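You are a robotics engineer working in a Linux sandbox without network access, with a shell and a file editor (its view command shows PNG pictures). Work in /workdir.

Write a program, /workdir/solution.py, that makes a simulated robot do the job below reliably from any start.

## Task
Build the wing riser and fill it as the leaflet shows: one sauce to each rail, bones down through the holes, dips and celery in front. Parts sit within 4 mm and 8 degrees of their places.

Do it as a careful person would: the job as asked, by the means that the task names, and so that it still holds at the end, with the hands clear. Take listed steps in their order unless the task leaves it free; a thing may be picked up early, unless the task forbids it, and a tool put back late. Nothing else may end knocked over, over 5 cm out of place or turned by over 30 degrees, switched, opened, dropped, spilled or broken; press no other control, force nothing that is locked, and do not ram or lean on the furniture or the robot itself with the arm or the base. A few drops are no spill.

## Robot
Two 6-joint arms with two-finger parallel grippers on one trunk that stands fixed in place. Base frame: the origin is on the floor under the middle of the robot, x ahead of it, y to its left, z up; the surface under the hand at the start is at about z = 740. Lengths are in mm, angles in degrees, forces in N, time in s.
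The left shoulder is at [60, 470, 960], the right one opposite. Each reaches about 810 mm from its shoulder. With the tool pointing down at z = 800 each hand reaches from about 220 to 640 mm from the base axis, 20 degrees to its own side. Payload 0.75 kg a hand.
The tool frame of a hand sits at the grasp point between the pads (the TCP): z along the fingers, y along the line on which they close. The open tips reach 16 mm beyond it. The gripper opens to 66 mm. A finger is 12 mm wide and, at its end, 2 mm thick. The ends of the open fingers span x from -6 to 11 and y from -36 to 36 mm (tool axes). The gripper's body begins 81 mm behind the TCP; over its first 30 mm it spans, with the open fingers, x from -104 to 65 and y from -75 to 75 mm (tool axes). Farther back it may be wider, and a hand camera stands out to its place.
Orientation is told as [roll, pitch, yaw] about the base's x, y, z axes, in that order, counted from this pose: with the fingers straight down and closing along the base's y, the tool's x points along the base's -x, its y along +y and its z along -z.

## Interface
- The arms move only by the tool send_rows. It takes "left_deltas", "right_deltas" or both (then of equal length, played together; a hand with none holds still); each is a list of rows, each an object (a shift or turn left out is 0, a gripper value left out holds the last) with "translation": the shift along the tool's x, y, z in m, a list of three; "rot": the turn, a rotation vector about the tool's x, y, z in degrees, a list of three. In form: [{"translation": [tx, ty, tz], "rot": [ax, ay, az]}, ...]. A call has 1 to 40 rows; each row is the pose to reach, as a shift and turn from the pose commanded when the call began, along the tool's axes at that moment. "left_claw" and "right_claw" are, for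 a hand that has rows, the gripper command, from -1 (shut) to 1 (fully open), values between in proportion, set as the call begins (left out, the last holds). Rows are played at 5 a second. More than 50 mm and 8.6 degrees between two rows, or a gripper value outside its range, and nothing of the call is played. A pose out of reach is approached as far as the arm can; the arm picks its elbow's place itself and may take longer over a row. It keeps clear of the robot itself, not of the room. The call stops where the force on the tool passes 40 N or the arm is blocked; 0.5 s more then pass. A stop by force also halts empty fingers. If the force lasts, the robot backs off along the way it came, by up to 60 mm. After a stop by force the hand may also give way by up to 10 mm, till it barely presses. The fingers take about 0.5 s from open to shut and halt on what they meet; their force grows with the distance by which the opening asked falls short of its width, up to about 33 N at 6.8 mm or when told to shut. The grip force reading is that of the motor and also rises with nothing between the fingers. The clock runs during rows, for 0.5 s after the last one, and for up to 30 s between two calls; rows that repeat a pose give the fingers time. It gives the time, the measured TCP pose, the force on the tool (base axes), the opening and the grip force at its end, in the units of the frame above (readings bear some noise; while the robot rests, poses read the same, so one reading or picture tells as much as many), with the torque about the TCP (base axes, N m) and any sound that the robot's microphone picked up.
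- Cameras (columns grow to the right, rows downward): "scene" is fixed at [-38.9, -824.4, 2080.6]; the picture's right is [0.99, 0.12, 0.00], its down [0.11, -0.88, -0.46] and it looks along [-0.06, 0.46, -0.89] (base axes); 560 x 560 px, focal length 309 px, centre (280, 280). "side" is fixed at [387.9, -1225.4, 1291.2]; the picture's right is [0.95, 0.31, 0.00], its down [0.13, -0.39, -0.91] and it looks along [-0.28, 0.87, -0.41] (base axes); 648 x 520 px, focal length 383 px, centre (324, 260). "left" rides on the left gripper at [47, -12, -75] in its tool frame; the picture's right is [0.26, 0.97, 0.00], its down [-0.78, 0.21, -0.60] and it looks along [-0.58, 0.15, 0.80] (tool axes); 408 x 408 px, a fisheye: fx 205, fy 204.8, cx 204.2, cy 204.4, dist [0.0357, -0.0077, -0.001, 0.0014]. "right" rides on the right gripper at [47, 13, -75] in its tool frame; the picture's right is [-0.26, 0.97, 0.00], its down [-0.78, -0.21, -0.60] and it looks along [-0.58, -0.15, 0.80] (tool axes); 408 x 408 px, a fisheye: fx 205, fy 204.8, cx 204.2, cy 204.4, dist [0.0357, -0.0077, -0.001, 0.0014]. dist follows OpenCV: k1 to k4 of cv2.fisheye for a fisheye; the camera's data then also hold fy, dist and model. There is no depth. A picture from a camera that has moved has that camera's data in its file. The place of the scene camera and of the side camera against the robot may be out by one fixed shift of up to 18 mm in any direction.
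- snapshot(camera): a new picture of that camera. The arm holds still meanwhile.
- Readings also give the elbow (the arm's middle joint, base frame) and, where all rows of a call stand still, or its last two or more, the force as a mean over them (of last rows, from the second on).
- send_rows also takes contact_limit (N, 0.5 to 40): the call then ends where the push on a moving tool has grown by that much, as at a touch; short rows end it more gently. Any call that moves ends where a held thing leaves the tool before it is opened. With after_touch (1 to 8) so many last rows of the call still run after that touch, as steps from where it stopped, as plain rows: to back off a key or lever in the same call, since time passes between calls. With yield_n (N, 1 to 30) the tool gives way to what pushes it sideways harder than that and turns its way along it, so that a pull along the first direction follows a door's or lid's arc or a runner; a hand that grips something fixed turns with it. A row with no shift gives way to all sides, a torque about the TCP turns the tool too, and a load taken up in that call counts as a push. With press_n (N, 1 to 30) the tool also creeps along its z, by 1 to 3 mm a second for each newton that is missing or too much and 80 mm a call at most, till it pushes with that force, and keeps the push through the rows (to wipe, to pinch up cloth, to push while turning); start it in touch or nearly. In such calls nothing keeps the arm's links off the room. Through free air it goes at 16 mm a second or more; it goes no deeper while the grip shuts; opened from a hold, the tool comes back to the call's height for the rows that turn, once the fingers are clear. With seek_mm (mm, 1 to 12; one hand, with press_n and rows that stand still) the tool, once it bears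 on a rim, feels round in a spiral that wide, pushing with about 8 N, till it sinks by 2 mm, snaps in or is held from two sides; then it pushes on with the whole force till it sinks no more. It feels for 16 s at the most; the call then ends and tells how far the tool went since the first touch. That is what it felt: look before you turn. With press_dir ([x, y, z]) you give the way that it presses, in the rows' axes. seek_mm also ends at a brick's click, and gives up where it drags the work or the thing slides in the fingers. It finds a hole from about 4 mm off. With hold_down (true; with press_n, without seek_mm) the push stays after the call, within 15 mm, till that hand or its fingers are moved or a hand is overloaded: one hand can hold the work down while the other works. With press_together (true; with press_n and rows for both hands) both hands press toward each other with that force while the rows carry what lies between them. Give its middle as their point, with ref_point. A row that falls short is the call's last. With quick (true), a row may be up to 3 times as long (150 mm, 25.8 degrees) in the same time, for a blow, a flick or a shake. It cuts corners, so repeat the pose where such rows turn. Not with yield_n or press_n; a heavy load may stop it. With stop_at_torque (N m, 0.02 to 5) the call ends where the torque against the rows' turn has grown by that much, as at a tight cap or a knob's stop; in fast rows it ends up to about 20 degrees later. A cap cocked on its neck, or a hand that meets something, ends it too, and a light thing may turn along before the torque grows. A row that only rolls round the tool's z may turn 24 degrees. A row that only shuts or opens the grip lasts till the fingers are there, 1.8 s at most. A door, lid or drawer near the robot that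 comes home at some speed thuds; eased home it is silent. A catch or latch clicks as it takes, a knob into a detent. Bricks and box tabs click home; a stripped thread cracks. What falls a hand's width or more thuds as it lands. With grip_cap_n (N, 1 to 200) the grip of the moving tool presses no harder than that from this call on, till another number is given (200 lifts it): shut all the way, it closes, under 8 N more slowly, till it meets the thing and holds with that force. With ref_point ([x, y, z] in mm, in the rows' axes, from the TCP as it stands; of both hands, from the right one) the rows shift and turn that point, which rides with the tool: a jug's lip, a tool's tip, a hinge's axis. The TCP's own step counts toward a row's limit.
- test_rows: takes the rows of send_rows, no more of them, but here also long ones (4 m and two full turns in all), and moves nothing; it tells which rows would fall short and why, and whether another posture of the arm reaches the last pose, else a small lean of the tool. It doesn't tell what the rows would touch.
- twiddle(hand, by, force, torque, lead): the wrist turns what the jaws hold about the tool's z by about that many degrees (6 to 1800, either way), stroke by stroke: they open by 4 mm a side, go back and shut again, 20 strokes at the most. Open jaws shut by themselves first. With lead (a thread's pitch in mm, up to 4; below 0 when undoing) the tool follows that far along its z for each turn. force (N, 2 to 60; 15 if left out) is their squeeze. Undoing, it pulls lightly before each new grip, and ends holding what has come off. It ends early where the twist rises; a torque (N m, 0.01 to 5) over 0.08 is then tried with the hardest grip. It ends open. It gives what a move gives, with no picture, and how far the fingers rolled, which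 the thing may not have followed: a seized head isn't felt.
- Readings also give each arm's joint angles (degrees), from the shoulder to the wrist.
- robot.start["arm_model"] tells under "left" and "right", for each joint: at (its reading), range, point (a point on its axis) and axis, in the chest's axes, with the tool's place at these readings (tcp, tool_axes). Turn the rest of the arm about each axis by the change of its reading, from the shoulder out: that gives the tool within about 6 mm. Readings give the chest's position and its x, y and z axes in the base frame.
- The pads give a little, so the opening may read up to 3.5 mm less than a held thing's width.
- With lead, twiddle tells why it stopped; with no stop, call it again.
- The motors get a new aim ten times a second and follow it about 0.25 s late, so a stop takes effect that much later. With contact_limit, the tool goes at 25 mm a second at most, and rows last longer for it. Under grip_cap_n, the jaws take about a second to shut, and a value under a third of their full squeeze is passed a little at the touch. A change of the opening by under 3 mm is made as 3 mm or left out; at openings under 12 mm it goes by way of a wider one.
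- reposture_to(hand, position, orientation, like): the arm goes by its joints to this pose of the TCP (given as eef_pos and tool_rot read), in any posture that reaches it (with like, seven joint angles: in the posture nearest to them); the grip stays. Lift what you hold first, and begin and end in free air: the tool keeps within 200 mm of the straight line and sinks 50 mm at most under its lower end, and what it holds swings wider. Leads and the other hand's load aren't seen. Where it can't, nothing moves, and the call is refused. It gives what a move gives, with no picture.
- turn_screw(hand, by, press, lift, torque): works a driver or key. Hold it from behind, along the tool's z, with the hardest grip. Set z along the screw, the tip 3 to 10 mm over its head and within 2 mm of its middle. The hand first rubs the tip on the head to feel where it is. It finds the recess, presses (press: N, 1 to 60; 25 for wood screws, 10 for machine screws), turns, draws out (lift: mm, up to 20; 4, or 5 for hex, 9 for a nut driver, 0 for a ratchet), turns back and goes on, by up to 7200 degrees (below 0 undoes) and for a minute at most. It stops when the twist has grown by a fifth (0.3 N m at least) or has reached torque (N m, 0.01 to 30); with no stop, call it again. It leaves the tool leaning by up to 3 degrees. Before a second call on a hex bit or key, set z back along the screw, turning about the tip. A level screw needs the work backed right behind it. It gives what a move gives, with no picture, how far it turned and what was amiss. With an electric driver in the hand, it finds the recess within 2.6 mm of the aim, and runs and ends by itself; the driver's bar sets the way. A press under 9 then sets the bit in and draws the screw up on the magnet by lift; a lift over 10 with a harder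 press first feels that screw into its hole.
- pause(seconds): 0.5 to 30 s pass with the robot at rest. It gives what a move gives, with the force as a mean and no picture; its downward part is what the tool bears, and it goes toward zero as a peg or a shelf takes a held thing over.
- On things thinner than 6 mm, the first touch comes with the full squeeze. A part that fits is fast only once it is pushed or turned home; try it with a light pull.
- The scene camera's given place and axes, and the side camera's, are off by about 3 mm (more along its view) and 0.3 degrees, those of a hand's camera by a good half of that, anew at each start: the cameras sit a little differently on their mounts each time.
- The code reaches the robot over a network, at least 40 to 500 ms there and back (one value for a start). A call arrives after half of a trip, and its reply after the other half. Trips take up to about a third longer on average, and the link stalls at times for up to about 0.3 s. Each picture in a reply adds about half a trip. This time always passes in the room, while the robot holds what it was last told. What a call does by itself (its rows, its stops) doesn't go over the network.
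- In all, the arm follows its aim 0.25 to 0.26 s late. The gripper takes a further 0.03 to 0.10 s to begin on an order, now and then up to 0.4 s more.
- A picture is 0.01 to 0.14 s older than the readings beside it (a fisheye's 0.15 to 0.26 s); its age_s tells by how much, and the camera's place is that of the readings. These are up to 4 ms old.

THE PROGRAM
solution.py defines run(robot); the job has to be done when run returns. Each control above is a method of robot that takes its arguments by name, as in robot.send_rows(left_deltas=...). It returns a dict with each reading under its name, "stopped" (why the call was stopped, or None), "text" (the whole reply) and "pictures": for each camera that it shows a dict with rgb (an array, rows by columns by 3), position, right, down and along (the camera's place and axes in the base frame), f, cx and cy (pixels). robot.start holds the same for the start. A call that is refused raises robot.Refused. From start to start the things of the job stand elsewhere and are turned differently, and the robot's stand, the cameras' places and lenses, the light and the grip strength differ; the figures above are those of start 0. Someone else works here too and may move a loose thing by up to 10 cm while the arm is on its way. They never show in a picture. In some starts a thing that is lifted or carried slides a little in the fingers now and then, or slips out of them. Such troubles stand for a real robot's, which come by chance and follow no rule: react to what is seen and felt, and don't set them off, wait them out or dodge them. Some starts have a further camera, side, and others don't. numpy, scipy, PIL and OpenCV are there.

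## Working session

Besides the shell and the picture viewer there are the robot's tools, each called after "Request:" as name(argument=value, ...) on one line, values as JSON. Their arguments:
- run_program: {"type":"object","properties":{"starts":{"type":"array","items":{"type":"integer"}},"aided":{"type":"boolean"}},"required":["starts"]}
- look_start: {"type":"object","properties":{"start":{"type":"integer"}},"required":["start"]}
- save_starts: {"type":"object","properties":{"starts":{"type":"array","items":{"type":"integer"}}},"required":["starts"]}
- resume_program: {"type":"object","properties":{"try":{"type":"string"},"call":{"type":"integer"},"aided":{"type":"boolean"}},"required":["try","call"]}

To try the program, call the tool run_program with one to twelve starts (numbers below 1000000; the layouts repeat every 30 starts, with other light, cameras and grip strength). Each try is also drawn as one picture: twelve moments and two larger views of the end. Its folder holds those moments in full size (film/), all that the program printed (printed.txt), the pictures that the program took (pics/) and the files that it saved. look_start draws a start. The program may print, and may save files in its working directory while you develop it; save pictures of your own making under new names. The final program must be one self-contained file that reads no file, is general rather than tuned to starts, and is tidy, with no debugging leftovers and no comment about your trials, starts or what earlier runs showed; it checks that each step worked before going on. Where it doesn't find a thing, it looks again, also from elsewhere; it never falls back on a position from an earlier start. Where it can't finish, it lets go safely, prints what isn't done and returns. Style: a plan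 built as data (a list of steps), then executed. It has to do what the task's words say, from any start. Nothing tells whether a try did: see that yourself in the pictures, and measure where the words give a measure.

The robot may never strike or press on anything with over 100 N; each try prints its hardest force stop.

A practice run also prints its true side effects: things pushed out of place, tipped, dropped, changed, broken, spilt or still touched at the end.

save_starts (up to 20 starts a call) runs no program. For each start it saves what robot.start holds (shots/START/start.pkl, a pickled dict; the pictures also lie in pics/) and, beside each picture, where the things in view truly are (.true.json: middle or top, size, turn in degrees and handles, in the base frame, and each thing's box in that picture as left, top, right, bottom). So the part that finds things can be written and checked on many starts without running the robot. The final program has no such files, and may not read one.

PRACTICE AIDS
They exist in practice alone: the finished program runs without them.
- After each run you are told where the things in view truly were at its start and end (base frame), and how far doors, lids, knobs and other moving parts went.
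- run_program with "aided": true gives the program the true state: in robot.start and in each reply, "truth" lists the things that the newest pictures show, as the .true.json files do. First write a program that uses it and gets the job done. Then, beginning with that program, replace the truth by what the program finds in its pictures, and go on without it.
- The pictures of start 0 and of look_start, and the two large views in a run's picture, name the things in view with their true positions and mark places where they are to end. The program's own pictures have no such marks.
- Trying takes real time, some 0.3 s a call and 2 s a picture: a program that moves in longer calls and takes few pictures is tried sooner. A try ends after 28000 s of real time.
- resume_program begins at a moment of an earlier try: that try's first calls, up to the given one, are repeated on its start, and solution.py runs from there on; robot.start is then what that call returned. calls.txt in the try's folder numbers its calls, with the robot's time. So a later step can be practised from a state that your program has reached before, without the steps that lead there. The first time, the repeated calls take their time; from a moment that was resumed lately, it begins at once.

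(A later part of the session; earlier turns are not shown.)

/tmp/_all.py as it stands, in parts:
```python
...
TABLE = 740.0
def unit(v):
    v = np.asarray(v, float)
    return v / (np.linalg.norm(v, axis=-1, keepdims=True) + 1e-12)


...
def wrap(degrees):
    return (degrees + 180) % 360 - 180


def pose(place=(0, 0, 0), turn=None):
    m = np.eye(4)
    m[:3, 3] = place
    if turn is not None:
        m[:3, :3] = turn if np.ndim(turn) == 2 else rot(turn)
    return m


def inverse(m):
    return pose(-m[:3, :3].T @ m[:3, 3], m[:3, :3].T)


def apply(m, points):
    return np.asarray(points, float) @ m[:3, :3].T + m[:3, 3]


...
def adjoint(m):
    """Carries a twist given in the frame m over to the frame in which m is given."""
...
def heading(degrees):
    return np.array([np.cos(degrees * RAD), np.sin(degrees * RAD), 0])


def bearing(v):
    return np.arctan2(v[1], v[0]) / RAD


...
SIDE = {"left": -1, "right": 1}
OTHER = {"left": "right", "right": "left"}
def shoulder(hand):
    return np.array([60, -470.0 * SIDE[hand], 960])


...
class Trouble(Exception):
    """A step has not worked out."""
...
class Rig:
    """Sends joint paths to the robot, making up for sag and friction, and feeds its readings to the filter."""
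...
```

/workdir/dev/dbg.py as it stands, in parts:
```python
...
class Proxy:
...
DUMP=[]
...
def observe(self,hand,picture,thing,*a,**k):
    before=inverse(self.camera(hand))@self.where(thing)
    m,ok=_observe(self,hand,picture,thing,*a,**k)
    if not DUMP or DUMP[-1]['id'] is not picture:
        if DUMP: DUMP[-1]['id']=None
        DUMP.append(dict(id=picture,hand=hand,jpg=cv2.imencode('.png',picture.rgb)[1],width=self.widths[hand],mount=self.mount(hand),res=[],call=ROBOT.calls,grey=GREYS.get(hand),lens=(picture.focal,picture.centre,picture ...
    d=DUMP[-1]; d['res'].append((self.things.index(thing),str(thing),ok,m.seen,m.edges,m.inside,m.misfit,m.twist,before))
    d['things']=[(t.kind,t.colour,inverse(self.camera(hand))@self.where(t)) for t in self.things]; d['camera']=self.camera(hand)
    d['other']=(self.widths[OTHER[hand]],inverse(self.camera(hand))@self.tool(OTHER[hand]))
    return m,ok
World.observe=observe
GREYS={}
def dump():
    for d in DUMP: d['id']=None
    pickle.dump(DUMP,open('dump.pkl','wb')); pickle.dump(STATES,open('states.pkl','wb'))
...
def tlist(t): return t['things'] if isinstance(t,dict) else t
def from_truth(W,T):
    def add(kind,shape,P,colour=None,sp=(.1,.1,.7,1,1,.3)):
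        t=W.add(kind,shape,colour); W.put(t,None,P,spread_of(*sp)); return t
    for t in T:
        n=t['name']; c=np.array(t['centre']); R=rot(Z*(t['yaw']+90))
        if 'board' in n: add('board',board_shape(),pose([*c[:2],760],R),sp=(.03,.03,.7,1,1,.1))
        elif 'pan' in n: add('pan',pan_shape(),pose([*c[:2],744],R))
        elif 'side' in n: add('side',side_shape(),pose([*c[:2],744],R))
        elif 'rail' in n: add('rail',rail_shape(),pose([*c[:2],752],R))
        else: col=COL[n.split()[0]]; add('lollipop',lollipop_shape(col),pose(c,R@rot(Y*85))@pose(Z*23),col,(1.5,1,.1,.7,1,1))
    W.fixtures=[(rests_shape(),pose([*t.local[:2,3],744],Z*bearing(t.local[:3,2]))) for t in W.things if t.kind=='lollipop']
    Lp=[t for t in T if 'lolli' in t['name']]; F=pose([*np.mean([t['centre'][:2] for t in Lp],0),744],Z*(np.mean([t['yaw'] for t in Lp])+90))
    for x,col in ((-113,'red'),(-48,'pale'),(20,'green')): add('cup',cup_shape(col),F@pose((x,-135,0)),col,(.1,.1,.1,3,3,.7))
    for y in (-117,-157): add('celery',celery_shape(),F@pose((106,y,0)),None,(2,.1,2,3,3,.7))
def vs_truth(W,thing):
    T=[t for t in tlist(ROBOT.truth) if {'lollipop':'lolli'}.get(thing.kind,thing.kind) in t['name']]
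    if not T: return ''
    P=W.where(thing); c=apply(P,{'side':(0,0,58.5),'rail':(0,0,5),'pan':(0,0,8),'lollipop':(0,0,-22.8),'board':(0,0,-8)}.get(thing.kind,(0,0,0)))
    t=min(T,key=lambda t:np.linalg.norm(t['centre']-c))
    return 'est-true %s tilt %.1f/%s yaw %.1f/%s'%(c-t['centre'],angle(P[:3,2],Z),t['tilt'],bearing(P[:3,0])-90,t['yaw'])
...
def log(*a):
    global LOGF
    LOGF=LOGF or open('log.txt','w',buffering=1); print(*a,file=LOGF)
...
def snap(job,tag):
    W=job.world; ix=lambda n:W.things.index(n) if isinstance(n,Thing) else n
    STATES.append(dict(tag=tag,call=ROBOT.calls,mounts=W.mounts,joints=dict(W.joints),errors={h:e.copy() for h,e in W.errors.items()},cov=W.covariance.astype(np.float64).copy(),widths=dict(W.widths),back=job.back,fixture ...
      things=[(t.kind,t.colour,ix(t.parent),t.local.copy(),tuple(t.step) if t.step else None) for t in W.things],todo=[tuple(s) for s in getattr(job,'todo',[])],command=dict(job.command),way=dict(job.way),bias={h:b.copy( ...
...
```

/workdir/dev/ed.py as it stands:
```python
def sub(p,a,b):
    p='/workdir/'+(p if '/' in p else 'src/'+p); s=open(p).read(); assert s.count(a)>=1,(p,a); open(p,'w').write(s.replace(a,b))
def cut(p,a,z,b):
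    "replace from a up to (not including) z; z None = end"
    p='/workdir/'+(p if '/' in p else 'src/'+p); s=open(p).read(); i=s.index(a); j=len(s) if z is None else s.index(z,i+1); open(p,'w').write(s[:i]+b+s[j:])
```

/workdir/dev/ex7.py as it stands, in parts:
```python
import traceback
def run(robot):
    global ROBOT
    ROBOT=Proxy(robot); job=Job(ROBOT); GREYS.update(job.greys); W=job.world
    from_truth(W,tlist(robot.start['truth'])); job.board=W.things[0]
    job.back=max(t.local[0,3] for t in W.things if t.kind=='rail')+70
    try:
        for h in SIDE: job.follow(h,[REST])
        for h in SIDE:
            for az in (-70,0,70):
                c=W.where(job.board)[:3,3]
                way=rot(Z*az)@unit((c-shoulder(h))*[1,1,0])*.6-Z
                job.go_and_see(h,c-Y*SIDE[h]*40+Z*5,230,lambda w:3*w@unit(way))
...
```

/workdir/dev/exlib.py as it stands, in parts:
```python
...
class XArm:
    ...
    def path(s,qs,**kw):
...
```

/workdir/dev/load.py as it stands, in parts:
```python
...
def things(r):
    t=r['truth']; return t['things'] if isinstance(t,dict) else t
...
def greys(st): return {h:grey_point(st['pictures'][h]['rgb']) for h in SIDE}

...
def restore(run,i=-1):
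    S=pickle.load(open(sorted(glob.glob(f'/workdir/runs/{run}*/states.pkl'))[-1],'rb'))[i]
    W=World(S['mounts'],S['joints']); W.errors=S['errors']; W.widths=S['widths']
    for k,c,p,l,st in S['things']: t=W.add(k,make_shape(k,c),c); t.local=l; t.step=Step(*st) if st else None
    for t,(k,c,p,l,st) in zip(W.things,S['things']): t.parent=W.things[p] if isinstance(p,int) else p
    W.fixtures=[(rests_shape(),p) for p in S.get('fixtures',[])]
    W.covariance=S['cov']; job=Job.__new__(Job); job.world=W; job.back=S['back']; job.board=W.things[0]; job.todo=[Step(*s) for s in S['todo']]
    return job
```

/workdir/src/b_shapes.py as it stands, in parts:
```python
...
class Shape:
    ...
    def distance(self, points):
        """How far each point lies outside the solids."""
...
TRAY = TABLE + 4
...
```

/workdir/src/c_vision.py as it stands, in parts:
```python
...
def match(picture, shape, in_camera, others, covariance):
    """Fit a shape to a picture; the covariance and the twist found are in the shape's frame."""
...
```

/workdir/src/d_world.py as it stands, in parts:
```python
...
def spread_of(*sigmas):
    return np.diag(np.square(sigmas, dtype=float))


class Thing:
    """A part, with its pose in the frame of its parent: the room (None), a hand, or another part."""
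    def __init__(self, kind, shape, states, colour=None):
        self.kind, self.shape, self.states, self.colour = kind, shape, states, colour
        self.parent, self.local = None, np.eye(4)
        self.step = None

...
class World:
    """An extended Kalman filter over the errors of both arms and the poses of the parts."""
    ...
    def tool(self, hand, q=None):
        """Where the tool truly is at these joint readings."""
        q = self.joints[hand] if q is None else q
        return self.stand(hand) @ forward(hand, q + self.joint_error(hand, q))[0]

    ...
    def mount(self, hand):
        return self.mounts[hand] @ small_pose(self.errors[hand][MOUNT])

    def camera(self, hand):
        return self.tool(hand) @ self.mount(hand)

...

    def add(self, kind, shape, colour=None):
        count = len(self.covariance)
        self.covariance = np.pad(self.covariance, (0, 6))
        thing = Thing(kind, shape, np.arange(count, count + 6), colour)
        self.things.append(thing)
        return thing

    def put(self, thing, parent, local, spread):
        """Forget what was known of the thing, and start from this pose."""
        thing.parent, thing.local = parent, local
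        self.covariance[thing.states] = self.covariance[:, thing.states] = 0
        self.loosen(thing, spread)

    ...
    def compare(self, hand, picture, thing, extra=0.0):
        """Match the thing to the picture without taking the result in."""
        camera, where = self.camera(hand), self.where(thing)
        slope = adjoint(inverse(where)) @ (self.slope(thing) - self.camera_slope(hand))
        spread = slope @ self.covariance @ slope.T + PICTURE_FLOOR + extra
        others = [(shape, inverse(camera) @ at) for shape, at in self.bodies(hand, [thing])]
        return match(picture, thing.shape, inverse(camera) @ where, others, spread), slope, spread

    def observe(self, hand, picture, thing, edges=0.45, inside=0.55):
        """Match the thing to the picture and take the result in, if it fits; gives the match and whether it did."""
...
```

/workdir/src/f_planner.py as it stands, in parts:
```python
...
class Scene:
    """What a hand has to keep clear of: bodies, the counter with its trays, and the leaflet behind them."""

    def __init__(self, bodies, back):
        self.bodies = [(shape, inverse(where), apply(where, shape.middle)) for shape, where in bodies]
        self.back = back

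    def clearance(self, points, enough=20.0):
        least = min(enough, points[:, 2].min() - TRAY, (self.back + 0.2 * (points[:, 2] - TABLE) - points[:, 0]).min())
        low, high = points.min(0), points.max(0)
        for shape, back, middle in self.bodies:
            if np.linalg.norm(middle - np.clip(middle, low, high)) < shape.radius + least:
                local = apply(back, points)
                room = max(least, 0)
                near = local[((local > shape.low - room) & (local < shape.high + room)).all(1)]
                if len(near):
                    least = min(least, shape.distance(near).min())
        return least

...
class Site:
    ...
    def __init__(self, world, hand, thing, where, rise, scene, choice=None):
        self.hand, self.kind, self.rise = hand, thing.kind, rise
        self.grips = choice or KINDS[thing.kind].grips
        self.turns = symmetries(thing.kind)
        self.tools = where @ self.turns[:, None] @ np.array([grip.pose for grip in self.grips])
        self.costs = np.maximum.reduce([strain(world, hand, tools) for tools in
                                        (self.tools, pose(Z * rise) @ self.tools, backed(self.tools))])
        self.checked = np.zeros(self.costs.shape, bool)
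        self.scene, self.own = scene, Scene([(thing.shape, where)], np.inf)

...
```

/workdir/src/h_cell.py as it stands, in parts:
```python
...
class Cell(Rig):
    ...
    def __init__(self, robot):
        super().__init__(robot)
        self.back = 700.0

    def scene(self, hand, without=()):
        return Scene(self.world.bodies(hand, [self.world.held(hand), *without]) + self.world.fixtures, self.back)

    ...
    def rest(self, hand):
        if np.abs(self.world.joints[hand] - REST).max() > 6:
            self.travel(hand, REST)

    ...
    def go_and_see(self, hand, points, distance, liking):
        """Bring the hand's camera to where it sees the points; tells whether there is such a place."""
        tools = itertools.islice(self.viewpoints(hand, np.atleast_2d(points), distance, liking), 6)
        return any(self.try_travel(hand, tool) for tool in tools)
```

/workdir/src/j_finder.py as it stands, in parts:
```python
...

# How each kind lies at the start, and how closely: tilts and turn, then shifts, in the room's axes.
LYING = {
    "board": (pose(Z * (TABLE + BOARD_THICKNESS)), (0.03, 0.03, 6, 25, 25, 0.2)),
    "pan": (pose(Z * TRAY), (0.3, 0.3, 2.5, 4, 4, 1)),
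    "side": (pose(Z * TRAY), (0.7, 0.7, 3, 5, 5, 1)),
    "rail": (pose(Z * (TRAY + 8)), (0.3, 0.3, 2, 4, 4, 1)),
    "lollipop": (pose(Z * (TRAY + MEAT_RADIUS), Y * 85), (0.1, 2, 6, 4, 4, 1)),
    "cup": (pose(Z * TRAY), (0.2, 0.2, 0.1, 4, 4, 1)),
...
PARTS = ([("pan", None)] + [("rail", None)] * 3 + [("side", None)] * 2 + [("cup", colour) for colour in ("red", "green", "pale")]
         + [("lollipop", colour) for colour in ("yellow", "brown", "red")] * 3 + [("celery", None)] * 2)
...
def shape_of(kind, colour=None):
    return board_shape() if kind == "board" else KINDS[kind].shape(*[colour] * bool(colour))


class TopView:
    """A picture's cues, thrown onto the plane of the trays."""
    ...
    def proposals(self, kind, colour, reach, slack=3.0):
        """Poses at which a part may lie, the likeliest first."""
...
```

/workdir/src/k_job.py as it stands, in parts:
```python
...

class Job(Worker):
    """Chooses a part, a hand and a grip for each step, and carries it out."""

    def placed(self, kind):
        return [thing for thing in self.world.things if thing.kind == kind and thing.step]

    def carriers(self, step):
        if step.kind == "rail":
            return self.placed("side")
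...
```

```bash
cd /workdir; cat >> src/j_finder.py <<'EOF'
class Finder(Worker):
    """Finds the board and the parts, and finds again what has gone from its place."""

    def __init__(self, robot):
        super().__init__(robot)
        self.board = self.world.create("board", shape_of("board"))
        self.missing = [self.world.create(kind, shape_of(kind, colour), colour) for kind, colour in PARTS]

    def survey(self, hand, spot, swing, distance=280.0):
        """Take a picture of a spot from above, leaning away from the shoulder and swung round by so much."""
        way = unit(0.55 * heading(bearing(spot - shoulder(hand)) + swing) - Z)
        return self.go_and_see(hand, spot, distance, lambda ways: 6 * ways @ way) and self.picture(hand)

    def suppose(self, thing, where, wider=1.0):
        """Start the thing off at a pose found in a picture."""
        change = adjoint(inverse(pose(turn=where[:3, :3]) if thing.kind != "lollipop" else LYING["lollipop"][0] * [1, 1, 1, 0] + pose() * [0, 0, 0, 1]))
        self.world.put(thing, None, where, change @ spread_of(*LYING[thing.kind][1]) @ change.T * wider ** 2)

    def spot_board(self, hand, picture, spot):
        """Look for the board's outline, then for the turn at which its grooves and pockets fit."""
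        world, fits = self.world, []
        for _, where in TopView(picture, world.camera(hand), spot).proposals("board", None, 160, slack=10)[:1]:
            for quarter in range(4):
                self.suppose(self.board, where @ pose(turn=Z * 90 * quarter))
                fit = world.compare(hand, picture, self.board)[0]
                fits.append((fit.edges * fit.seen, fit.edges, self.board.local))
        fits.sort(key=lambda fit: -fit[0])
        if fits and fits[0][0] > max(150, 1.25 * fits[1][0]) and fits[0][1] > 0.66:
            self.suppose(self.board, fits[0][2])
            world.things.append(self.board)

    def find_board(self):
        """Find the board, and calibrate each arm by looking at it from several sides."""
        world = self.world
        for hand in SIDE:
            spots, good = itertools.cycle([(520, 20), (500, 130), (500, -100), (430, 20), (620, 20)]), 0
            for swing in (0, -70, 70, -30, 30, 0, -90, 90, -50, 50):
                known = self.board in world.things
                spot = world.where(self.board)[:3, 3] - Y * SIDE[hand] * 30 + 5 * Z if known else np.r_[next(spots), TABLE]
                picture = self.survey(hand, spot, swing, 240 if good else 300)
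                if picture and not known:
                    self.spot_board(hand, picture, spot)
                good += bool(picture) and self.board in world.things and world.observe(hand, picture, self.board, edges=0.62)[1]
                if good == 4:
                    break
            self.rest(hand)
            if good < 2:
                raise Trouble(f"the {hand} camera doesn't find the board")

    def overlaps(self, shape, where):
        cloud = apply(where, shape.cloud)
        return any((other.shape.distance(apply(inverse(self.world.where(other)), cloud)) < 1).mean() > 0.12
                   for other in self.world.things)

    def search(self, hand, picture, spot):
        """Check the known things against a picture, and look in it for the missing ones."""
        world = self.world
        for thing in sorted(world.things, key=lambda thing: -thing.views):
            if np.linalg.norm(world.where(thing)[:3, 3] - world.camera(hand)[:3, 3]) < 420:
                fit, good = world.observe(hand, picture, thing, edges=0.55, inside=0.65)
                thing.views += good
                if not good and fit.seen > 25 and not thing.step and thing is not self.board and thing.views < 3:
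                    thing.views -= 1
                    if thing.views <= 0:
                        self.forget(thing)
        view = TopView(picture, world.camera(hand), spot)
        guesses = [(score, kind, where) for kind in {(thing.kind, thing.colour) for thing in self.missing}
                   for score, where in view.proposals(*kind, 160)[:6]]
        for _, kind, where in sorted(guesses, key=lambda guess: -guess[0]):
            thing = next((thing for thing in self.missing if (thing.kind, thing.colour) == kind), None)
            if thing and not self.overlaps(thing.shape, where):
                self.suppose(thing, where)
                fit = world.compare(hand, picture, thing)[0]
                self.note_guess(thing, _, fit)
                if fit.seen > 24 and fit.edges > 0.7 and fit.inside > 0.75 and fit.misfit < 15:
                    world.things.append(thing)
                    self.missing.remove(thing)
                    thing.views = 1
                    world.observe(hand, picture, thing)

    def forget(self, thing):
        self.world.things.remove(thing)
        self.missing.append(thing)
        thing.parent, thing.step, thing.views = None, None, 0

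    def find_parts(self):
        """Look over the counter on both sides of the board till every part has been seen twice."""
        middle = self.world.where(self.board)[1, 3]
        grid = [(430, 250), (600, 250), (600, 400), (430, 400), (500, 320)]
        for swings, spots in [((0, 30, -30, 0, 60), grid), ((-50, -40, 40, 60, -70), grid), ((70, 60, 0, -50, 0), grid),
                              ((0,) * 5, [(430, 90), (620, 110), (680, 320), (600, 540), (430, 540)])]:
            for hand in SIDE:
                for swing, (x, y) in zip(swings, spots):
                    spot = np.array([x, middle - SIDE[hand] * y, TRAY + 10])
                    picture = self.survey(hand, spot, swing)
                    if picture:
                        self.search(hand, picture, spot)
                self.rest(hand)
                if not self.missing and all(thing.views > 1 for thing in self.world.things[1:]):
                    return


EOF
cd dev; python3 - <<'EOF'
from ed import *
cut('j_finder.py','''        change = adjoint(inverse(pose(turn=where''','''        self.world.put(thing, None, where, change''','''        change = adjoint(pose(turn=LYING[thing.kind][0][:3, :3].T))
''')
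sub('j_finder.py',"tilts and turn, then shifts, in the room's axes.","tilts and turn, then shifts.")
cut('d_world.py','    def add(self','    def put(','''    def create(self, kind, shape, colour=None):
        """A thing that has its states in the filter, but is not among the things found yet."""
        count = len(self.covariance)
        self.covariance = np.pad(self.covariance, (0, 6))
        return Thing(kind, shape, np.arange(count, count + 6), colour)

''')
sub('d_world.py','self.step = None','self.step, self.views = None, 0')
sub('k_job.py','class Job(Worker)','class Job(Finder)')
sub('f_planner.py','''    def __init__(self, bodies, back):
        self.bodies = [(shape, inverse(where), apply(where, shape.middle)) for shape, where in bodies]
        self.back = back
''','''    def __init__(self, bodies, back=np.inf, floor=TRAY):
        self.bodies = [(shape, inverse(where), apply(where, shape.middle)) for shape, where in bodies]
        self.back, self.floor = back, floor
''')
sub('f_planner.py','points[:, 2].min() - TRAY','points[:, 2].min() - self.floor')
sub('f_planner.py','Scene([(thing.shape, where)], np.inf)','Scene([(thing.shape, where)])')
sub('h_cell.py','self.back = 700.0','self.back, self.floor = 660.0, TABLE + 125')
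sub('h_cell.py','+ self.world.fixtures, self.back)','+ self.world.fixtures, self.back, self.floor)')
open('/workdir/dev/load.py','a').write('''
def _add(W,k,sh,c=None): t=W.create(k,sh,c); W.things.append(t); return t
World.add=_add
''')
sub('dev/load.py',"W.covariance=S['cov']; job=","W.covariance=S['cov']\n    for t,st in zip(W.things,S.get('states',[])): t.states=st\n    job=")
sub('dev/load.py',"job.back=S['back'];","job.back=S['back']; job.floor=TRAY;")
sub('dev/dbg.py',"back=job.back,","back=job.back,states=[t.states for t in W.things],")
cut('dev/dbg.py','def from_truth','def vs_truth','')
sub('dev/dbg.py',"d=DUMP[-1]; d['res'].append((self.things.index(thing),","d=DUMP[-1]; d['res'].append((0,")
sub('dev/dbg.py',"""    if not DUMP or DUMP[-1]['id'] is not picture:
        if DUMP: DUMP[-1]['id']=None
        DUMP.append(dict(id=picture,hand=hand,jpg=cv2.imencode('.png',picture.rgb)[1],width=self.widths[hand],mount=self.mount(hand),res=[],call=ROBOT.calls,grey=GREYS.get(hand),lens=(picture.focal,picture.centre,picture.dist)))
""","")
sub('dev/dbg.py',"""    d['things']=[(t.kind""","""    record(self,hand)
    return m,ok
_picture=Rig.picture
def picture(self,hand):
    p=_picture(self,hand); W=self.world
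    DUMP.append(dict(hand=hand,jpg=cv2.imencode('.png',p.rgb)[1],width=W.widths[hand],mount=W.mount(hand),res=[],call=ROBOT.calls,grey=self.greys[hand],lens=(p.focal,p.centre,p.dist),joints=dict(W.joints)))
    record(W,hand); return p
Rig.picture=picture
def record(self,hand):
    d=DUMP[-1]
    d['things']=[(t.kind""")
sub('dev/dbg.py',"""self.tool(OTHER[hand]))
    return m,ok
""","""self.tool(OTHER[hand]))
""")
open('/workdir/dev/dbg.py','a').write('''
def note_guess(self,thing,score,fit): log('   p%d guess %s %s s%.2f n%d e%.2f i%.2f m%.0f'%(len(DUMP)-1,thing,thing.local[:2,3].round(),score,*fit[2:]))
Finder.note_guess=note_guess
''')
open('/workdir/dev/ex9.py','w').write('''import traceback
def run(robot):
    global ROBOT
    ROBOT=Proxy(robot); job=Job(ROBOT); W=job.world
    try:
        for h in SIDE: job.rest(h)
        job.find_board(); log('board',ROBOT.calls,len(DUMP),W.where(job.board)[:3,3],bearing(W.where(job.board)[:3,0])); snap(job,'board')
        job.find_parts()
        print(len(DUMP),'missing',[str(t) for t in job.missing],'weak',[str(t) for t in W.things[1:] if t.views<2],'cpu %.0f'%time.process_time())
    except Exception as e: log(traceback.format_exc()); print(repr(e))
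    snap(job,'end'); dump()
''')
EOF
cd ..; dev/mk.sh dbg.py ex9.py
```

```text
(no output)
```

Request:
run_program(starts=[1,4,11,15,18,28])

```text
start 1: the program ran to its end; ended at 115 s after 102 calls; force stops 0; side effects: none; picture: runs/015_start1/film.png
truly, at the start (base frame, mm): wing riser board middle [508.0, -35.0, 752.0], turned -89.0 degrees; drip pan middle [419.0, 222.0, 752.0], turned -90.0 degrees; stepped side middle [425.0, 381.0, 802.0], turned -90.0 degrees; stepped side middle [424.0, 337.0, 802.0], turned -90.0 degrees; wing rail middle [525.0, 268.0, 757.0], turned -90.0 degrees; buffalo chicken lollipop middle [508.0, -312.0, 760.0], turned -95.0 degrees; buffalo chicken lollipop middle [602.0, -380.0, 760.0], turned -95.0 degrees; buffalo chicken lollipop middle [414.0, -243.0, 760.0], turned -95.0 degrees; wing rail middle [581.0, 268.0, 757.0], turned -90.0 degrees; barbecue chicken lollipop middle [613.0, -261.0, 760.0], turned -95.0 degrees; barbecue chicken lollipop middle [408.0, -303.0, 760.0], turned -95.0 degrees; barbecue chicken lollipop middle [503.0, -371.0, 760.0], turned -95.0 degrees; wing rail middle [637.0, 267.0, 757.0], turned -90.0 degrees; lemon chicken lollipop middle [403.0, -362.0, 760.0], turned -95.0 degrees; lemon chicken lollipop middle [513.0, -252.0, 760.0], turned -95.0 degrees; lemon chicken lollipop middle [608.0, -320.0, 760.0], turned -95.0 degrees
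truly, at the end (base frame, mm): wing riser board middle [508.0, -35.0, 752.0], turned -89.0 degrees; drip pan middle [419.0, 222.0, 752.0], turned -90.0 degrees; stepped side middle [425.0, 381.0, 802.0], turned -90.0 degrees; stepped side middle [424.0, 337.0, 802.0], turned -90.0 degrees; wing rail middle [525.0, 268.0, 757.0], turned -90.0 degrees; buffalo chicken lollipop middle [508.0, -312.0, 760.0], turned -95.0 degrees; buffalo chicken lollipop middle [602.0, -380.0, 760.0], turned -95.0 degrees; buffalo chicken lollipop middle [414.0, -243.0, 760.0], turned -95.0 degrees; wing rail middle [581.0, 268.0, 757.0], turned -90.0 degrees; barbecue chicken lollipop middle [613.0, -261.0, 760.0], turned -95.0 degrees; barbecue chicken lollipop middle [408.0, -303.0, 760.0], turned -95.0 degrees; barbecue chicken lollipop middle [503.0, -371.0, 760.0], turned -95.0 degrees; wing rail middle [637.0, 267.0, 757.0], turned -90.0 degrees; lemon chicken lollipop middle [403.0, -362.0, 760.0], turned -95.0 degrees; lemon chicken lollipop middle [513.0, -252.0, 760.0], turned -95.0 degrees; lemon chicken lollipop middle [608.0, -320.0, 760.0], turned -95.0 degrees
28 missing [] weak [] cpu 17

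start 4: the program ran to its end; ended at 78 s after 68 calls; force stops 0; side effects: none; picture: runs/015_start4/film.png
truly, at the start (base frame, mm): wing riser board middle [502.0, 3.0, 752.0], turned -179.0 degrees; drip pan middle [415.0, 268.0, 752.0], turned -90.0 degrees; stepped side middle [419.0, 427.0, 802.0], turned -90.0 degrees; stepped side middle [419.0, 383.0, 802.0], turned -90.0 degrees; wing rail middle [520.0, 315.0, 757.0], turned -90.0 degrees; buffalo chicken lollipop middle [506.0, -249.0, 760.0], turned -90.0 degrees; buffalo chicken lollipop middle [606.0, -308.0, 760.0], turned -90.0 degrees; buffalo chicken lollipop middle [405.0, -190.0, 760.0], turned -90.0 degrees; wing rail middle [576.0, 315.0, 757.0], turned -90.0 degrees; barbecue chicken lollipop middle [605.0, -188.0, 760.0], turned -90.0 degrees; barbecue chicken lollipop middle [406.0, -249.0, 760.0], turned -90.0 degrees; barbecue chicken lollipop middle [506.0, -308.0, 760.0], turned -90.0 degrees; wing rail middle [632.0, 315.0, 757.0], turned -90.0 degrees; lemon chicken lollipop middle [406.0, -309.0, 760.0], turned -90.0 degrees; lemon chicken lollipop middle [505.0, -188.0, 760.0], turned -90.0 degrees; lemon chicken lollipop middle [606.0, -248.0, 760.0], turned -90.0 degrees
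truly, at the end (base frame, mm): wing riser board middle [502.0, 3.0, 752.0], turned -179.0 degrees; drip pan middle [415.0, 268.0, 752.0], turned -90.0 degrees; stepped side middle [419.0, 427.0, 802.0], turned -90.0 degrees; stepped side middle [419.0, 383.0, 802.0], turned -90.0 degrees; wing rail middle [520.0, 315.0, 757.0], turned -90.0 degrees; buffalo chicken lollipop middle [506.0, -249.0, 760.0], turned -90.0 degrees; buffalo chicken lollipop middle [606.0, -308.0, 760.0], turned -90.0 degrees; buffalo chicken lollipop middle [405.0, -190.0, 760.0], turned -90.0 degrees; wing rail middle [576.0, 315.0, 757.0], turned -90.0 degrees; barbecue chicken lollipop middle [605.0, -188.0, 760.0], turned -90.0 degrees; barbecue chicken lollipop middle [406.0, -249.0, 760.0], turned -90.0 degrees; barbecue chicken lollipop middle [506.0, -308.0, 760.0], turned -90.0 degrees; wing rail middle [632.0, 315.0, 757.0], turned -90.0 degrees; lemon chicken lollipop middle [406.0, -309.0, 760.0], turned -90.0 degrees; lemon chicken lollipop middle [505.0, -188.0, 760.0], turned -90.0 degrees; lemon chicken lollipop middle [606.0, -248.0, 760.0], turned -90.0 degrees
18 missing [] weak [] cpu 9

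start 11: the program ran to its end; ended at 190 s after 170 calls; force stops 0; side effects: none; picture: runs/015_start11/film.png
truly, at the start (base frame, mm): wing riser board middle [448.0, 109.0, 752.0], turned -92.0 degrees; drip pan middle [365.0, 368.0, 752.0], turned -90.0 degrees; stepped side middle [369.0, 527.0, 802.0], turned -90.0 degrees; stepped side middle [369.0, 483.0, 802.0], turned -90.0 degrees; wing rail middle [470.0, 415.0, 757.0], turned -90.0 degrees; buffalo chicken lollipop middle [455.0, -158.0, 760.0], turned -89.0 degrees; buffalo chicken lollipop middle [556.0, -216.0, 760.0], turned -89.0 degrees; buffalo chicken lollipop middle [354.0, -101.0, 760.0], turned -89.0 degrees; wing rail middle [526.0, 415.0, 757.0], turned -90.0 degrees; barbecue chicken lollipop middle [553.0, -96.0, 760.0], turned -89.0 degrees; barbecue chicken lollipop middle [355.0, -161.0, 760.0], turned -89.0 degrees; barbecue chicken lollipop middle [456.0, -218.0, 760.0], turned -89.0 degrees; wing rail middle [582.0, 415.0, 757.0], turned -90.0 degrees; lemon chicken lollipop middle [356.0, -221.0, 760.0], turned -89.0 degrees; lemon chicken lollipop middle [453.0, -98.0, 760.0], turned -89.0 degrees; lemon chicken lollipop middle [555.0, -156.0, 760.0], turned -89.0 degrees
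truly, at the end (base frame, mm): wing riser board middle [448.0, 109.0, 752.0], turned -92.0 degrees; drip pan middle [365.0, 368.0, 752.0], turned -90.0 degrees; stepped side middle [369.0, 527.0, 802.0], turned -90.0 degrees; stepped side middle [369.0, 483.0, 802.0], turned -90.0 degrees; wing rail middle [470.0, 415.0, 757.0], turned -90.0 degrees; buffalo chicken lollipop middle [455.0, -158.0, 760.0], turned -89.0 degrees; buffalo chicken lollipop middle [556.0, -216.0, 760.0], turned -89.0 degrees; buffalo chicken lollipop middle [354.0, -101.0, 760.0], turned -89.0 degrees; wing rail middle [526.0, 415.0, 757.0], turned -90.0 degrees; barbecue chicken lollipop middle [553.0, -96.0, 760.0], turned -89.0 degrees; barbecue chicken lollipop middle [355.0, -161.0, 760.0], turned -89.0 degrees; barbecue chicken lollipop middle [456.0, -218.0, 760.0], turned -89.0 degrees; wing rail middle [582.0, 415.0, 757.0], turned -90.0 degrees; lemon chicken lollipop middle [356.0, -221.0, 760.0], turned -89.0 degrees; lemon chicken lollipop middle [453.0, -98.0, 760.0], turned -89.0 degrees; lemon chicken lollipop middle [555.0, -156.0, 760.0], turned -89.0 degrees
48 missing ['side'] weak [] cpu 37

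start 15: the program ran to its end; ended at 151 s after 102 calls; force stops 0; side effects: none; picture: runs/015_start15/film.png
truly, at the start (base frame, mm): wing riser board middle [522.0, 117.0, 752.0], turned -89.0 degrees; drip pan middle [472.0, 367.0, 752.0], turned -89.0 degrees; stepped side middle [474.0, 526.0, 802.0], turned -89.0 degrees; stepped side middle [475.0, 482.0, 802.0], turned -89.0 degrees; wing rail middle [577.0, 415.0, 757.0], turned -89.0 degrees; buffalo chicken lollipop middle [557.0, -141.0, 760.0], turned -89.0 degrees; buffalo chicken lollipop middle [658.0, -199.0, 760.0], turned -89.0 degrees; buffalo chicken lollipop middle [456.0, -83.0, 760.0], turned -89.0 degrees; wing rail middle [632.0, 416.0, 757.0], turned -89.0 degrees; barbecue chicken lollipop middle [656.0, -79.0, 760.0], turned -89.0 degrees; barbecue chicken lollipop middle [457.0, -143.0, 760.0], turned -89.0 degrees; barbecue chicken lollipop middle [558.0, -201.0, 760.0], turned -89.0 degrees; wing rail middle [688.0, 416.0, 757.0], turned -89.0 degrees; lemon chicken lollipop middle [458.0, -203.0, 760.0], turned -89.0 degrees; lemon chicken lollipop middle [556.0, -81.0, 760.0], turned -89.0 degrees; lemon chicken lollipop middle [657.0, -139.0, 760.0], turned -89.0 degrees
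truly, at the end (base frame, mm): wing riser board middle [522.0, 117.0, 752.0], turned -89.0 degrees; drip pan middle [472.0, 367.0, 752.0], turned -89.0 degrees; stepped side middle [474.0, 526.0, 802.0], turned -89.0 degrees; stepped side middle [475.0, 482.0, 802.0], turned -89.0 degrees; wing rail middle [577.0, 415.0, 757.0], turned -89.0 degrees; buffalo chicken lollipop middle [557.0, -141.0, 760.0], turned -89.0 degrees; buffalo chicken lollipop middle [658.0, -199.0, 760.0], turned -89.0 degrees; buffalo chicken lollipop middle [456.0, -83.0, 760.0], turned -89.0 degrees; wing rail middle [632.0, 416.0, 757.0], turned -89.0 degrees; barbecue chicken lollipop middle [656.0, -79.0, 760.0], turned -89.0 degrees; barbecue chicken lollipop middle [457.0, -143.0, 760.0], turned -89.0 degrees; barbecue chicken lollipop middle [558.0, -201.0, 760.0], turned -89.0 degrees; wing rail middle [688.0, 416.0, 757.0], turned -89.0 degrees; lemon chicken lollipop middle [458.0, -203.0, 760.0], turned -89.0 degrees; lemon chicken lollipop middle [556.0, -81.0, 760.0], turned -89.0 degrees; lemon chicken lollipop middle [657.0, -139.0, 760.0], turned -89.0 degrees
28 missing [] weak [] cpu 17

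start 18: the program ran to its end; ended at 137 s after 119 calls; force stops 0; side effects: none; picture: runs/015_start18/film.png
truly, at the start (base frame, mm): wing riser board middle [493.0, -43.0, 752.0], turned -91.0 degrees; drip pan middle [415.0, 218.0, 752.0], turned -90.0 degrees; stepped side middle [419.0, 377.0, 802.0], turned -90.0 degrees; stepped side middle [419.0, 333.0, 802.0], turned -90.0 degrees; wing rail middle [520.0, 265.0, 757.0], turned -90.0 degrees; buffalo chicken lollipop middle [500.0, -304.0, 760.0], turned -88.0 degrees; buffalo chicken lollipop middle [602.0, -362.0, 760.0], turned -88.0 degrees; buffalo chicken lollipop middle [399.0, -247.0, 760.0], turned -88.0 degrees; wing rail middle [576.0, 265.0, 757.0], turned -90.0 degrees; barbecue chicken lollipop middle [599.0, -242.0, 760.0], turned -88.0 degrees; barbecue chicken lollipop middle [400.0, -307.0, 760.0], turned -88.0 degrees; barbecue chicken lollipop middle [502.0, -364.0, 760.0], turned -88.0 degrees; wing rail middle [632.0, 265.0, 757.0], turned -90.0 degrees; lemon chicken lollipop middle [402.0, -367.0, 760.0], turned -88.0 degrees; lemon chicken lollipop middle [499.0, -244.0, 760.0], turned -88.0 degrees; lemon chicken lollipop middle [600.0, -301.0, 760.0], turned -88.0 degrees
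truly, at the end (base frame, mm): wing riser board middle [493.0, -43.0, 752.0], turned -91.0 degrees; drip pan middle [415.0, 218.0, 752.0], turned -90.0 degrees; stepped side middle [419.0, 377.0, 802.0], turned -90.0 degrees; stepped side middle [419.0, 333.0, 802.0], turned -90.0 degrees; wing rail middle [520.0, 265.0, 757.0], turned -90.0 degrees; buffalo chicken lollipop middle [500.0, -304.0, 760.0], turned -88.0 degrees; buffalo chicken lollipop middle [602.0, -362.0, 760.0], turned -88.0 degrees; buffalo chicken lollipop middle [399.0, -247.0, 760.0], turned -88.0 degrees; wing rail middle [576.0, 265.0, 757.0], turned -90.0 degrees; barbecue chicken lollipop middle [599.0, -242.0, 760.0], turned -88.0 degrees; barbecue chicken lollipop middle [400.0, -307.0, 760.0], turned -88.0 degrees; barbecue chicken lollipop middle [502.0, -364.0, 760.0], turned -88.0 degrees; wing rail middle [632.0, 265.0, 757.0], turned -90.0 degrees; lemon chicken lollipop middle [402.0, -367.0, 760.0], turned -88.0 degrees; lemon chicken lollipop middle [499.0, -244.0, 760.0], turned -88.0 degrees; lemon chicken lollipop middle [600.0, -301.0, 760.0], turned -88.0 degrees
33 missing [] weak [] cpu 24

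start 28: the program ran to its end; ended at 156 s after 119 calls; force stops 0; side effects: none; picture: runs/015_start28/film.png
truly, at the start (base frame, mm): wing riser board middle [515.0, 0.0, 752.0], turned -89.0 degrees; drip pan middle [415.0, 268.0, 752.0], turned -90.0 degrees; stepped side middle [419.0, 427.0, 802.0], turned -90.0 degrees; stepped side middle [419.0, 383.0, 802.0], turned -90.0 degrees; wing rail middle [520.0, 315.0, 757.0], turned -90.0 degrees; buffalo chicken lollipop middle [511.0, -277.0, 760.0], turned -90.0 degrees; buffalo chicken lollipop middle [611.0, -337.0, 760.0], turned -90.0 degrees; buffalo chicken lollipop middle [410.0, -218.0, 760.0], turned -90.0 degrees; wing rail middle [576.0, 315.0, 757.0], turned -90.0 degrees; barbecue chicken lollipop middle [610.0, -217.0, 760.0], turned -90.0 degrees; barbecue chicken lollipop middle [411.0, -277.0, 760.0], turned -90.0 degrees; barbecue chicken lollipop middle [511.0, -337.0, 760.0], turned -90.0 degrees; wing rail middle [632.0, 315.0, 757.0], turned -90.0 degrees; lemon chicken lollipop middle [411.0, -337.0, 760.0], turned -90.0 degrees; lemon chicken lollipop middle [510.0, -217.0, 760.0], turned -90.0 degrees; lemon chicken lollipop middle [611.0, -277.0, 760.0], turned -90.0 degrees
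truly, at the end (base frame, mm): wing riser board middle [515.0, 0.0, 752.0], turned -89.0 degrees; drip pan middle [415.0, 268.0, 752.0], turned -90.0 degrees; stepped side middle [419.0, 427.0, 802.0], turned -90.0 degrees; stepped side middle [419.0, 383.0, 802.0], turned -90.0 degrees; wing rail middle [520.0, 315.0, 757.0], turned -90.0 degrees; buffalo chicken lollipop middle [511.0, -277.0, 760.0], turned -90.0 degrees; buffalo chicken lollipop middle [611.0, -337.0, 760.0], turned -90.0 degrees; buffalo chicken lollipop middle [410.0, -218.0, 760.0], turned -90.0 degrees; wing rail middle [576.0, 315.0, 757.0], turned -90.0 degrees; barbecue chicken lollipop middle [610.0, -217.0, 760.0], turned -90.0 degrees; barbecue chicken lollipop middle [411.0, -277.0, 760.0], turned -90.0 degrees; barbecue chicken lollipop middle [511.0, -337.0, 760.0], turned -90.0 degrees; wing rail middle [632.0, 315.0, 757.0], turned -90.0 degrees; lemon chicken lollipop middle [411.0, -337.0, 760.0], turned -90.0 degrees; lemon chicken lollipop middle [510.0, -217.0, 760.0], turned -90.0 degrees; lemon chicken lollipop middle [611.0, -277.0, 760.0], turned -90.0 degrees
33 missing [] weak [] cpu 21
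```

```bash
cd /workdir/dev; cat > ev.py <<'EOF'
from load import *
import json,re
COL={'lemon':'yellow','barbecue':'brown','buffalo':'red'}
def truth(s):
    T=json.load(open(f'/workdir/shots/{s%30}/pics/000_scene.true.json'))['things']; out=[]
    for t in T:
        k=[k for k in ('board','pan','side','rail','lollipop') if k in t['name']][0]; c=np.array(t['centre'],float)
        if k=='lollipop': c=c+23*heading(t['yaw']+90)
        out.append((k,COL.get(t['name'].split()[0]),c,t['yaw']+90))
    return out
if __name__=='__main__':
  for r in sorted(glob.glob(f'/workdir/runs/{sys.argv[1]}*')):
    s=int(r.split('start')[1]); T=truth(s); W=restore(os.path.basename(r)).world; o=[]
    for t in W.things:
        C=[u for u in T if u[:2]==(t.kind,t.colour)]; P=W.where(t)
        if C:
            u=min(C,key=lambda u:np.linalg.norm(u[2][:2]-P[:2,3])); y=wrap(bearing(P[:3,2 if t.kind=='lollipop' else 0])-u[3]); y=(y+90)%180-90 if t.kind in('pan','rail') else y
            if np.abs(P[:2,3]-u[2][:2]).max()>2.5 or abs(y)>2.5: o.append('%s %s y%.0f'%(t,(P[:2,3]-u[2][:2]).round(),y))
        else: o.append('%s %s'%(str(t)[:3],P[:3,3].round().astype(int)))
    print(s,'; '.join(o))
    if len(sys.argv)>2:
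      for l in open(r+'/log.txt'):
        m=re.match(r' +p(\d+) guess (.*) \[ *(\S+) +(\S+) *\] (.*)',l)
        if m and re.search(sys.argv[2],m[2]):
            nm=m[2].split(); C=[u for u in T if u[0]==nm[-1] and (len(nm)==1 or u[1]==nm[0])]; p=np.array([float(m[3]),float(m[4])])
            if not C: C=[(0,0,W.where(t)[:3,3]) for t in W.things if str(t)==m[2]]
            d=min([np.linalg.norm(u[2][:2]-p) for u in C]+[999]); e=float(re.search(r'e(\S+)',m[5])[1])
            if d<12 or e>.6: print('     ','T' if d<12 else 'F',m[1],m[2],m[5],end='')
      print()
EOF
python3 ev.py 015 'side|pan|pale' | cut -c1-1100
```

```text
1 board [-6. -9.] y-3; pan [ 6. -4.] y-0; rail [ 6. -4.] y-0; rail [ 5. -3.] y-0; side [ 5. -4.] y0; red [ 393 -444  745]; pal [ 463 -443  745]; red lollipop [-6. -2.] y7; brown lollipop [ 2. -2.] y7; yellow lollipop [ 8. -2.] y6; brown lollipop [8. 9.] y7; gre [ 532 -441  745]; yellow lollipop [-5. 10.] y6; red lollipop [2. 9.] y6; brown lollipop [-5. 21.] y6; yellow lollipop [ 1. 20.] y6; cel [ 620 -460  743]; cel [ 619 -418  743]; red lollipop [ 8. 20.] y6; rail [ 6. -4.] y-0; side [ 6. -4.] y-0
      T 8 side s0.80 n109 e0.88 i1.00 m1      T 8 pan s0.77 n111 e0.86 i1.00 m3      T 8 side s0.59 n101 e0.72 i1.00 m2      T 13 pale cup s0.74 n53 e0.74 i1.00 m1
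11 rail [ 3. -2.] y-0; rail [ 3. -1.] y-0; rail [ 4. -2.] y-0; red [ 339 -299  745]; pal [ 409 -298  744]; red lollipop [ 1. -3.] y0; red lollipop [ 1. -3.] y-0; brown lollipop [ 3. -3.] y-0; gre [ 479 -296  745]; cel [ 566 -275  743]; cel [ 566 -315  743]; pan [-3. -8.] y-0
      T 8 pan s0.64 n112 e0.83 i1.00 m18      F 8 pan s0.58 n41 e0.83 i1.00 m0      T 8 side s0.52 n75 e0.63 i1.00 m8      T 8 side s0.40 n95 e0.42 i0.99 m2      F 9 side s0.44 n86 e0.67 i1.00 m8      F 10 side s0.45 n49 e0.73 i0.92 m2      T 11 pan s0.76 n100 e0.99 i1.00 m8      T 12 side s0.50 n85 e0.55 i1.00 m2      T 12 side s0.40 n98 e0.39 i0.99 m6      T 13 pale cup s0.88 n58 e0.95 i1.00 m0      F 18 side s0.71 n88 e0.69 i1.00 m6      T 18 side s0.71 n92 e0.79 i1.00 m1      T 18 side s0.63 n104 e0.68 i0.99 m1      T 18 side s0.61 n103 e0.52 i0.89 m1      F 20 pan s0.53 n65 e0.66 i1.00 m0      T 21 pan s0.67 n63 e0.98 i1.00 m1      T 21 side s0.45 n118 e0.47 i1.00 m5      T 21 side s0.34 n110 e0.34 i0.88 m3      F 22 side s0.66 n86 e0.91 i1.00 m11      T 28 side s0.38 n106 e0.37 i0.94 m4      T 31 side s0.63 n100 e0.72 i1.00 m4      T 32 side s0.51 n101 e0.45 i1.00 m2      T 32 side s0.49 n82 e0.48 i0.97 m2
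15 rail [1. 3.] y-0; red [ 442 -279  745]; yellow lollipop [3. 1.] y-1; brown lollipop [3. 1.] y0; red lollipop [3. 1.] y-0; brown lollipop [3. 1.] y0; gre [ 582 -276  745]; cel [ 670 -293  744]; yellow lollipop [3. 2.] y0; cel [ 669 -253  745]; brown lollipop [3. 2.] y-1; red lollipop [3. 1.] y-0; pal [ 511 -278  745]; side [-0.  2.] y-180
      T 8 pan s0.86 n98 e0.98 i1.00 m1      T 8 side s0.72 n87 e0.82 i0.99 m8      T 8 side s0.55 n89 e0.62 i1.00 m2      T 11 side s0.68 n71 e0.80 i0.99 m1      T 12 side s0.55 n107 e0.58 i0.99 m2      T 12 side s0.42 n103 e0.43 i1.00 m11      T 12 side s0.39 n112 e0.46 i0.95 m13      F 13 pale cup s0.34 n32 e0.62 i0.50 m2      T 15 pale cup s0.74 n49 e0.82 i1.00 m1      T 18 side s0.72 n65 e0.85 i0.98 m1      T 18 side s0.63 n55 e0.84 i0.99 m3
18 board [ 9. -1.] y-1; pan [10. -0.] y-0; rail [11. -1.] y-0; rail [10. -1.] y-0; side [11. -0.] y0; red [ 393 -444  745]; pal [ 463 -443  745]; red lollipop [ 9. -1.] y-0; brown lollipop [10. -0.] y-0; yellow lollipop [ 9. -0.] y-1; brown lollipop [ 9. -1.] y-0; gre [ 532 -441  745]; yellow lollipop [ 9. -1.] y-1; red lollipop [10. -1.] y-1; brown lollipop [ 9. -1.] y-1; yellow lollipop [ 9. -2.] y-1; cel [ 620 -460  743]; cel [ 619 -418  743]; red lollipop [ 8. -1.] y-1; rail [11. -1.] y-0; side [11. -0.] y-0
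      T 8 pan s0.78 n111 e0.89 i1.00 m3      T 8 side s0.62 n72 e0.75 i1.00 m2      T 8 side s0.61 n61 e0.93 i1.00 m4      T 9 side s0.39 n69 e0.57 i1.00 m3      T 10 side s0.46 n55 e0.75 i1.00 m2      T 11 side s0.52 n104 e0.59 i1.00 m2      T 13 pale cup s0.86 n45 e0.91 i1.00 m1      F 18 side s0.57 n81 e0.81 i0.91 m3      T 21 side s0.55 n98 e0.57 i0.89 m2      F 21 side s0.49 n100 e0.66 i1.00 m1      F 22 side s0.73 n101 e0.84 i0.99 m3      F 29 side s0.43 n67 e0.64 i0.95 m0      T 31 side s0.64 n97 e0.76 i1.00 m1
28 board [2. 5.] y-0; side [-1.  5.] y1; pan [-0.  5.] y0; rail [-1.  5.] y0; rail [-0.  6.] y0; rail [-1.  6.] y0; pal [ 464 -408  747]; red [ 395 -410  745]; yellow lollipop [4. 4.] y1; red lollipop [4. 5.] y1; gre [ 535 -409  745]; red lollipop [3. 5.] y-0; yellow lollipop [3. 5.] y0; brown lollipop [3. 4.] y0; yellow lollipop [3. 5.] y0; brown lollipop [4. 5.] y-0; cel [ 622 -429  744]; brown lollipop [4. 5.] y0; red lollipop [3. 5.] y-0; cel [ 622 -389  743]; side [-1.  5.] y0
      T 8 side s0.79 n115 e0.84 i1.00 m5      F 8 pan s0.77 n109 e0.86 i1.00 m8      T 8 side s0.57 n109 e0.69 i1.00 m3      T 8 side s0.41 n107 e0.45 i0.76 m3      T 11 side s0.51 n104 e0.55 i1.00 m1      T 12 side s0.39 n96 e0.41 i0.99 m7      T 12 side s0.35 n91 e0.23 i0.99 m1      T 13 pale cup s0.90 n51 e0.86 i1.00 m1      F 18 side s0.72 n94 e0.61 i0.98 m5      F 18 side s0.57 n73 e0.75 i1.00 m7      T 21 side s0.64 n104 e0.60 i1.00 m2      T 21 side s0.57 n98 e0.36 i0.96 m2      T 22 side s0.68 n115 e0.79 i0.99 m2      T 28 side s0.35 n94 e0.39 i0.95 m1      F 29 side s0.40 n49 e0.65 i0.85 m0      T 31 side s0.55 n99 e0.75 i0.99 m1
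4 board [10. -2.] y-0; side [11.  0.] y0; rail [11. -1.] y-0; side [11. -0.] y0; pan [11. -1.] y0; rail [11. -2.] y-0; rail [11. -1.] y0; red [ 396 -387  745]; yellow lollipop [10. -2.] y1; pal [ 468 -387  744]; red lollipop [11. -1.] y2; yellow lollipop [10. -2.] y-0; brown lollipop [10. -2.] y1; red lollipop [10. -1.] y-1; brown lollipop [10. -2.] y-0; brown lollipop [10. -2.] y-1; cel [ 624 -407  743]; cel [ 624 -366  743]; red lollipop [10. -2.] y0; yellow lollipop [10. -2.] y-1; gre [ 536 -387  745]
      T 8 side s0.74 n108 e0.86 i0.99 m3      F 8 side s0.68 n98 e0.70 i1.00 m2      F 8 pan s0.57 n110 e0.85 i1.00 m10      T 13 pale cup s0.82 n48 e0.85 i1.00 m0
```

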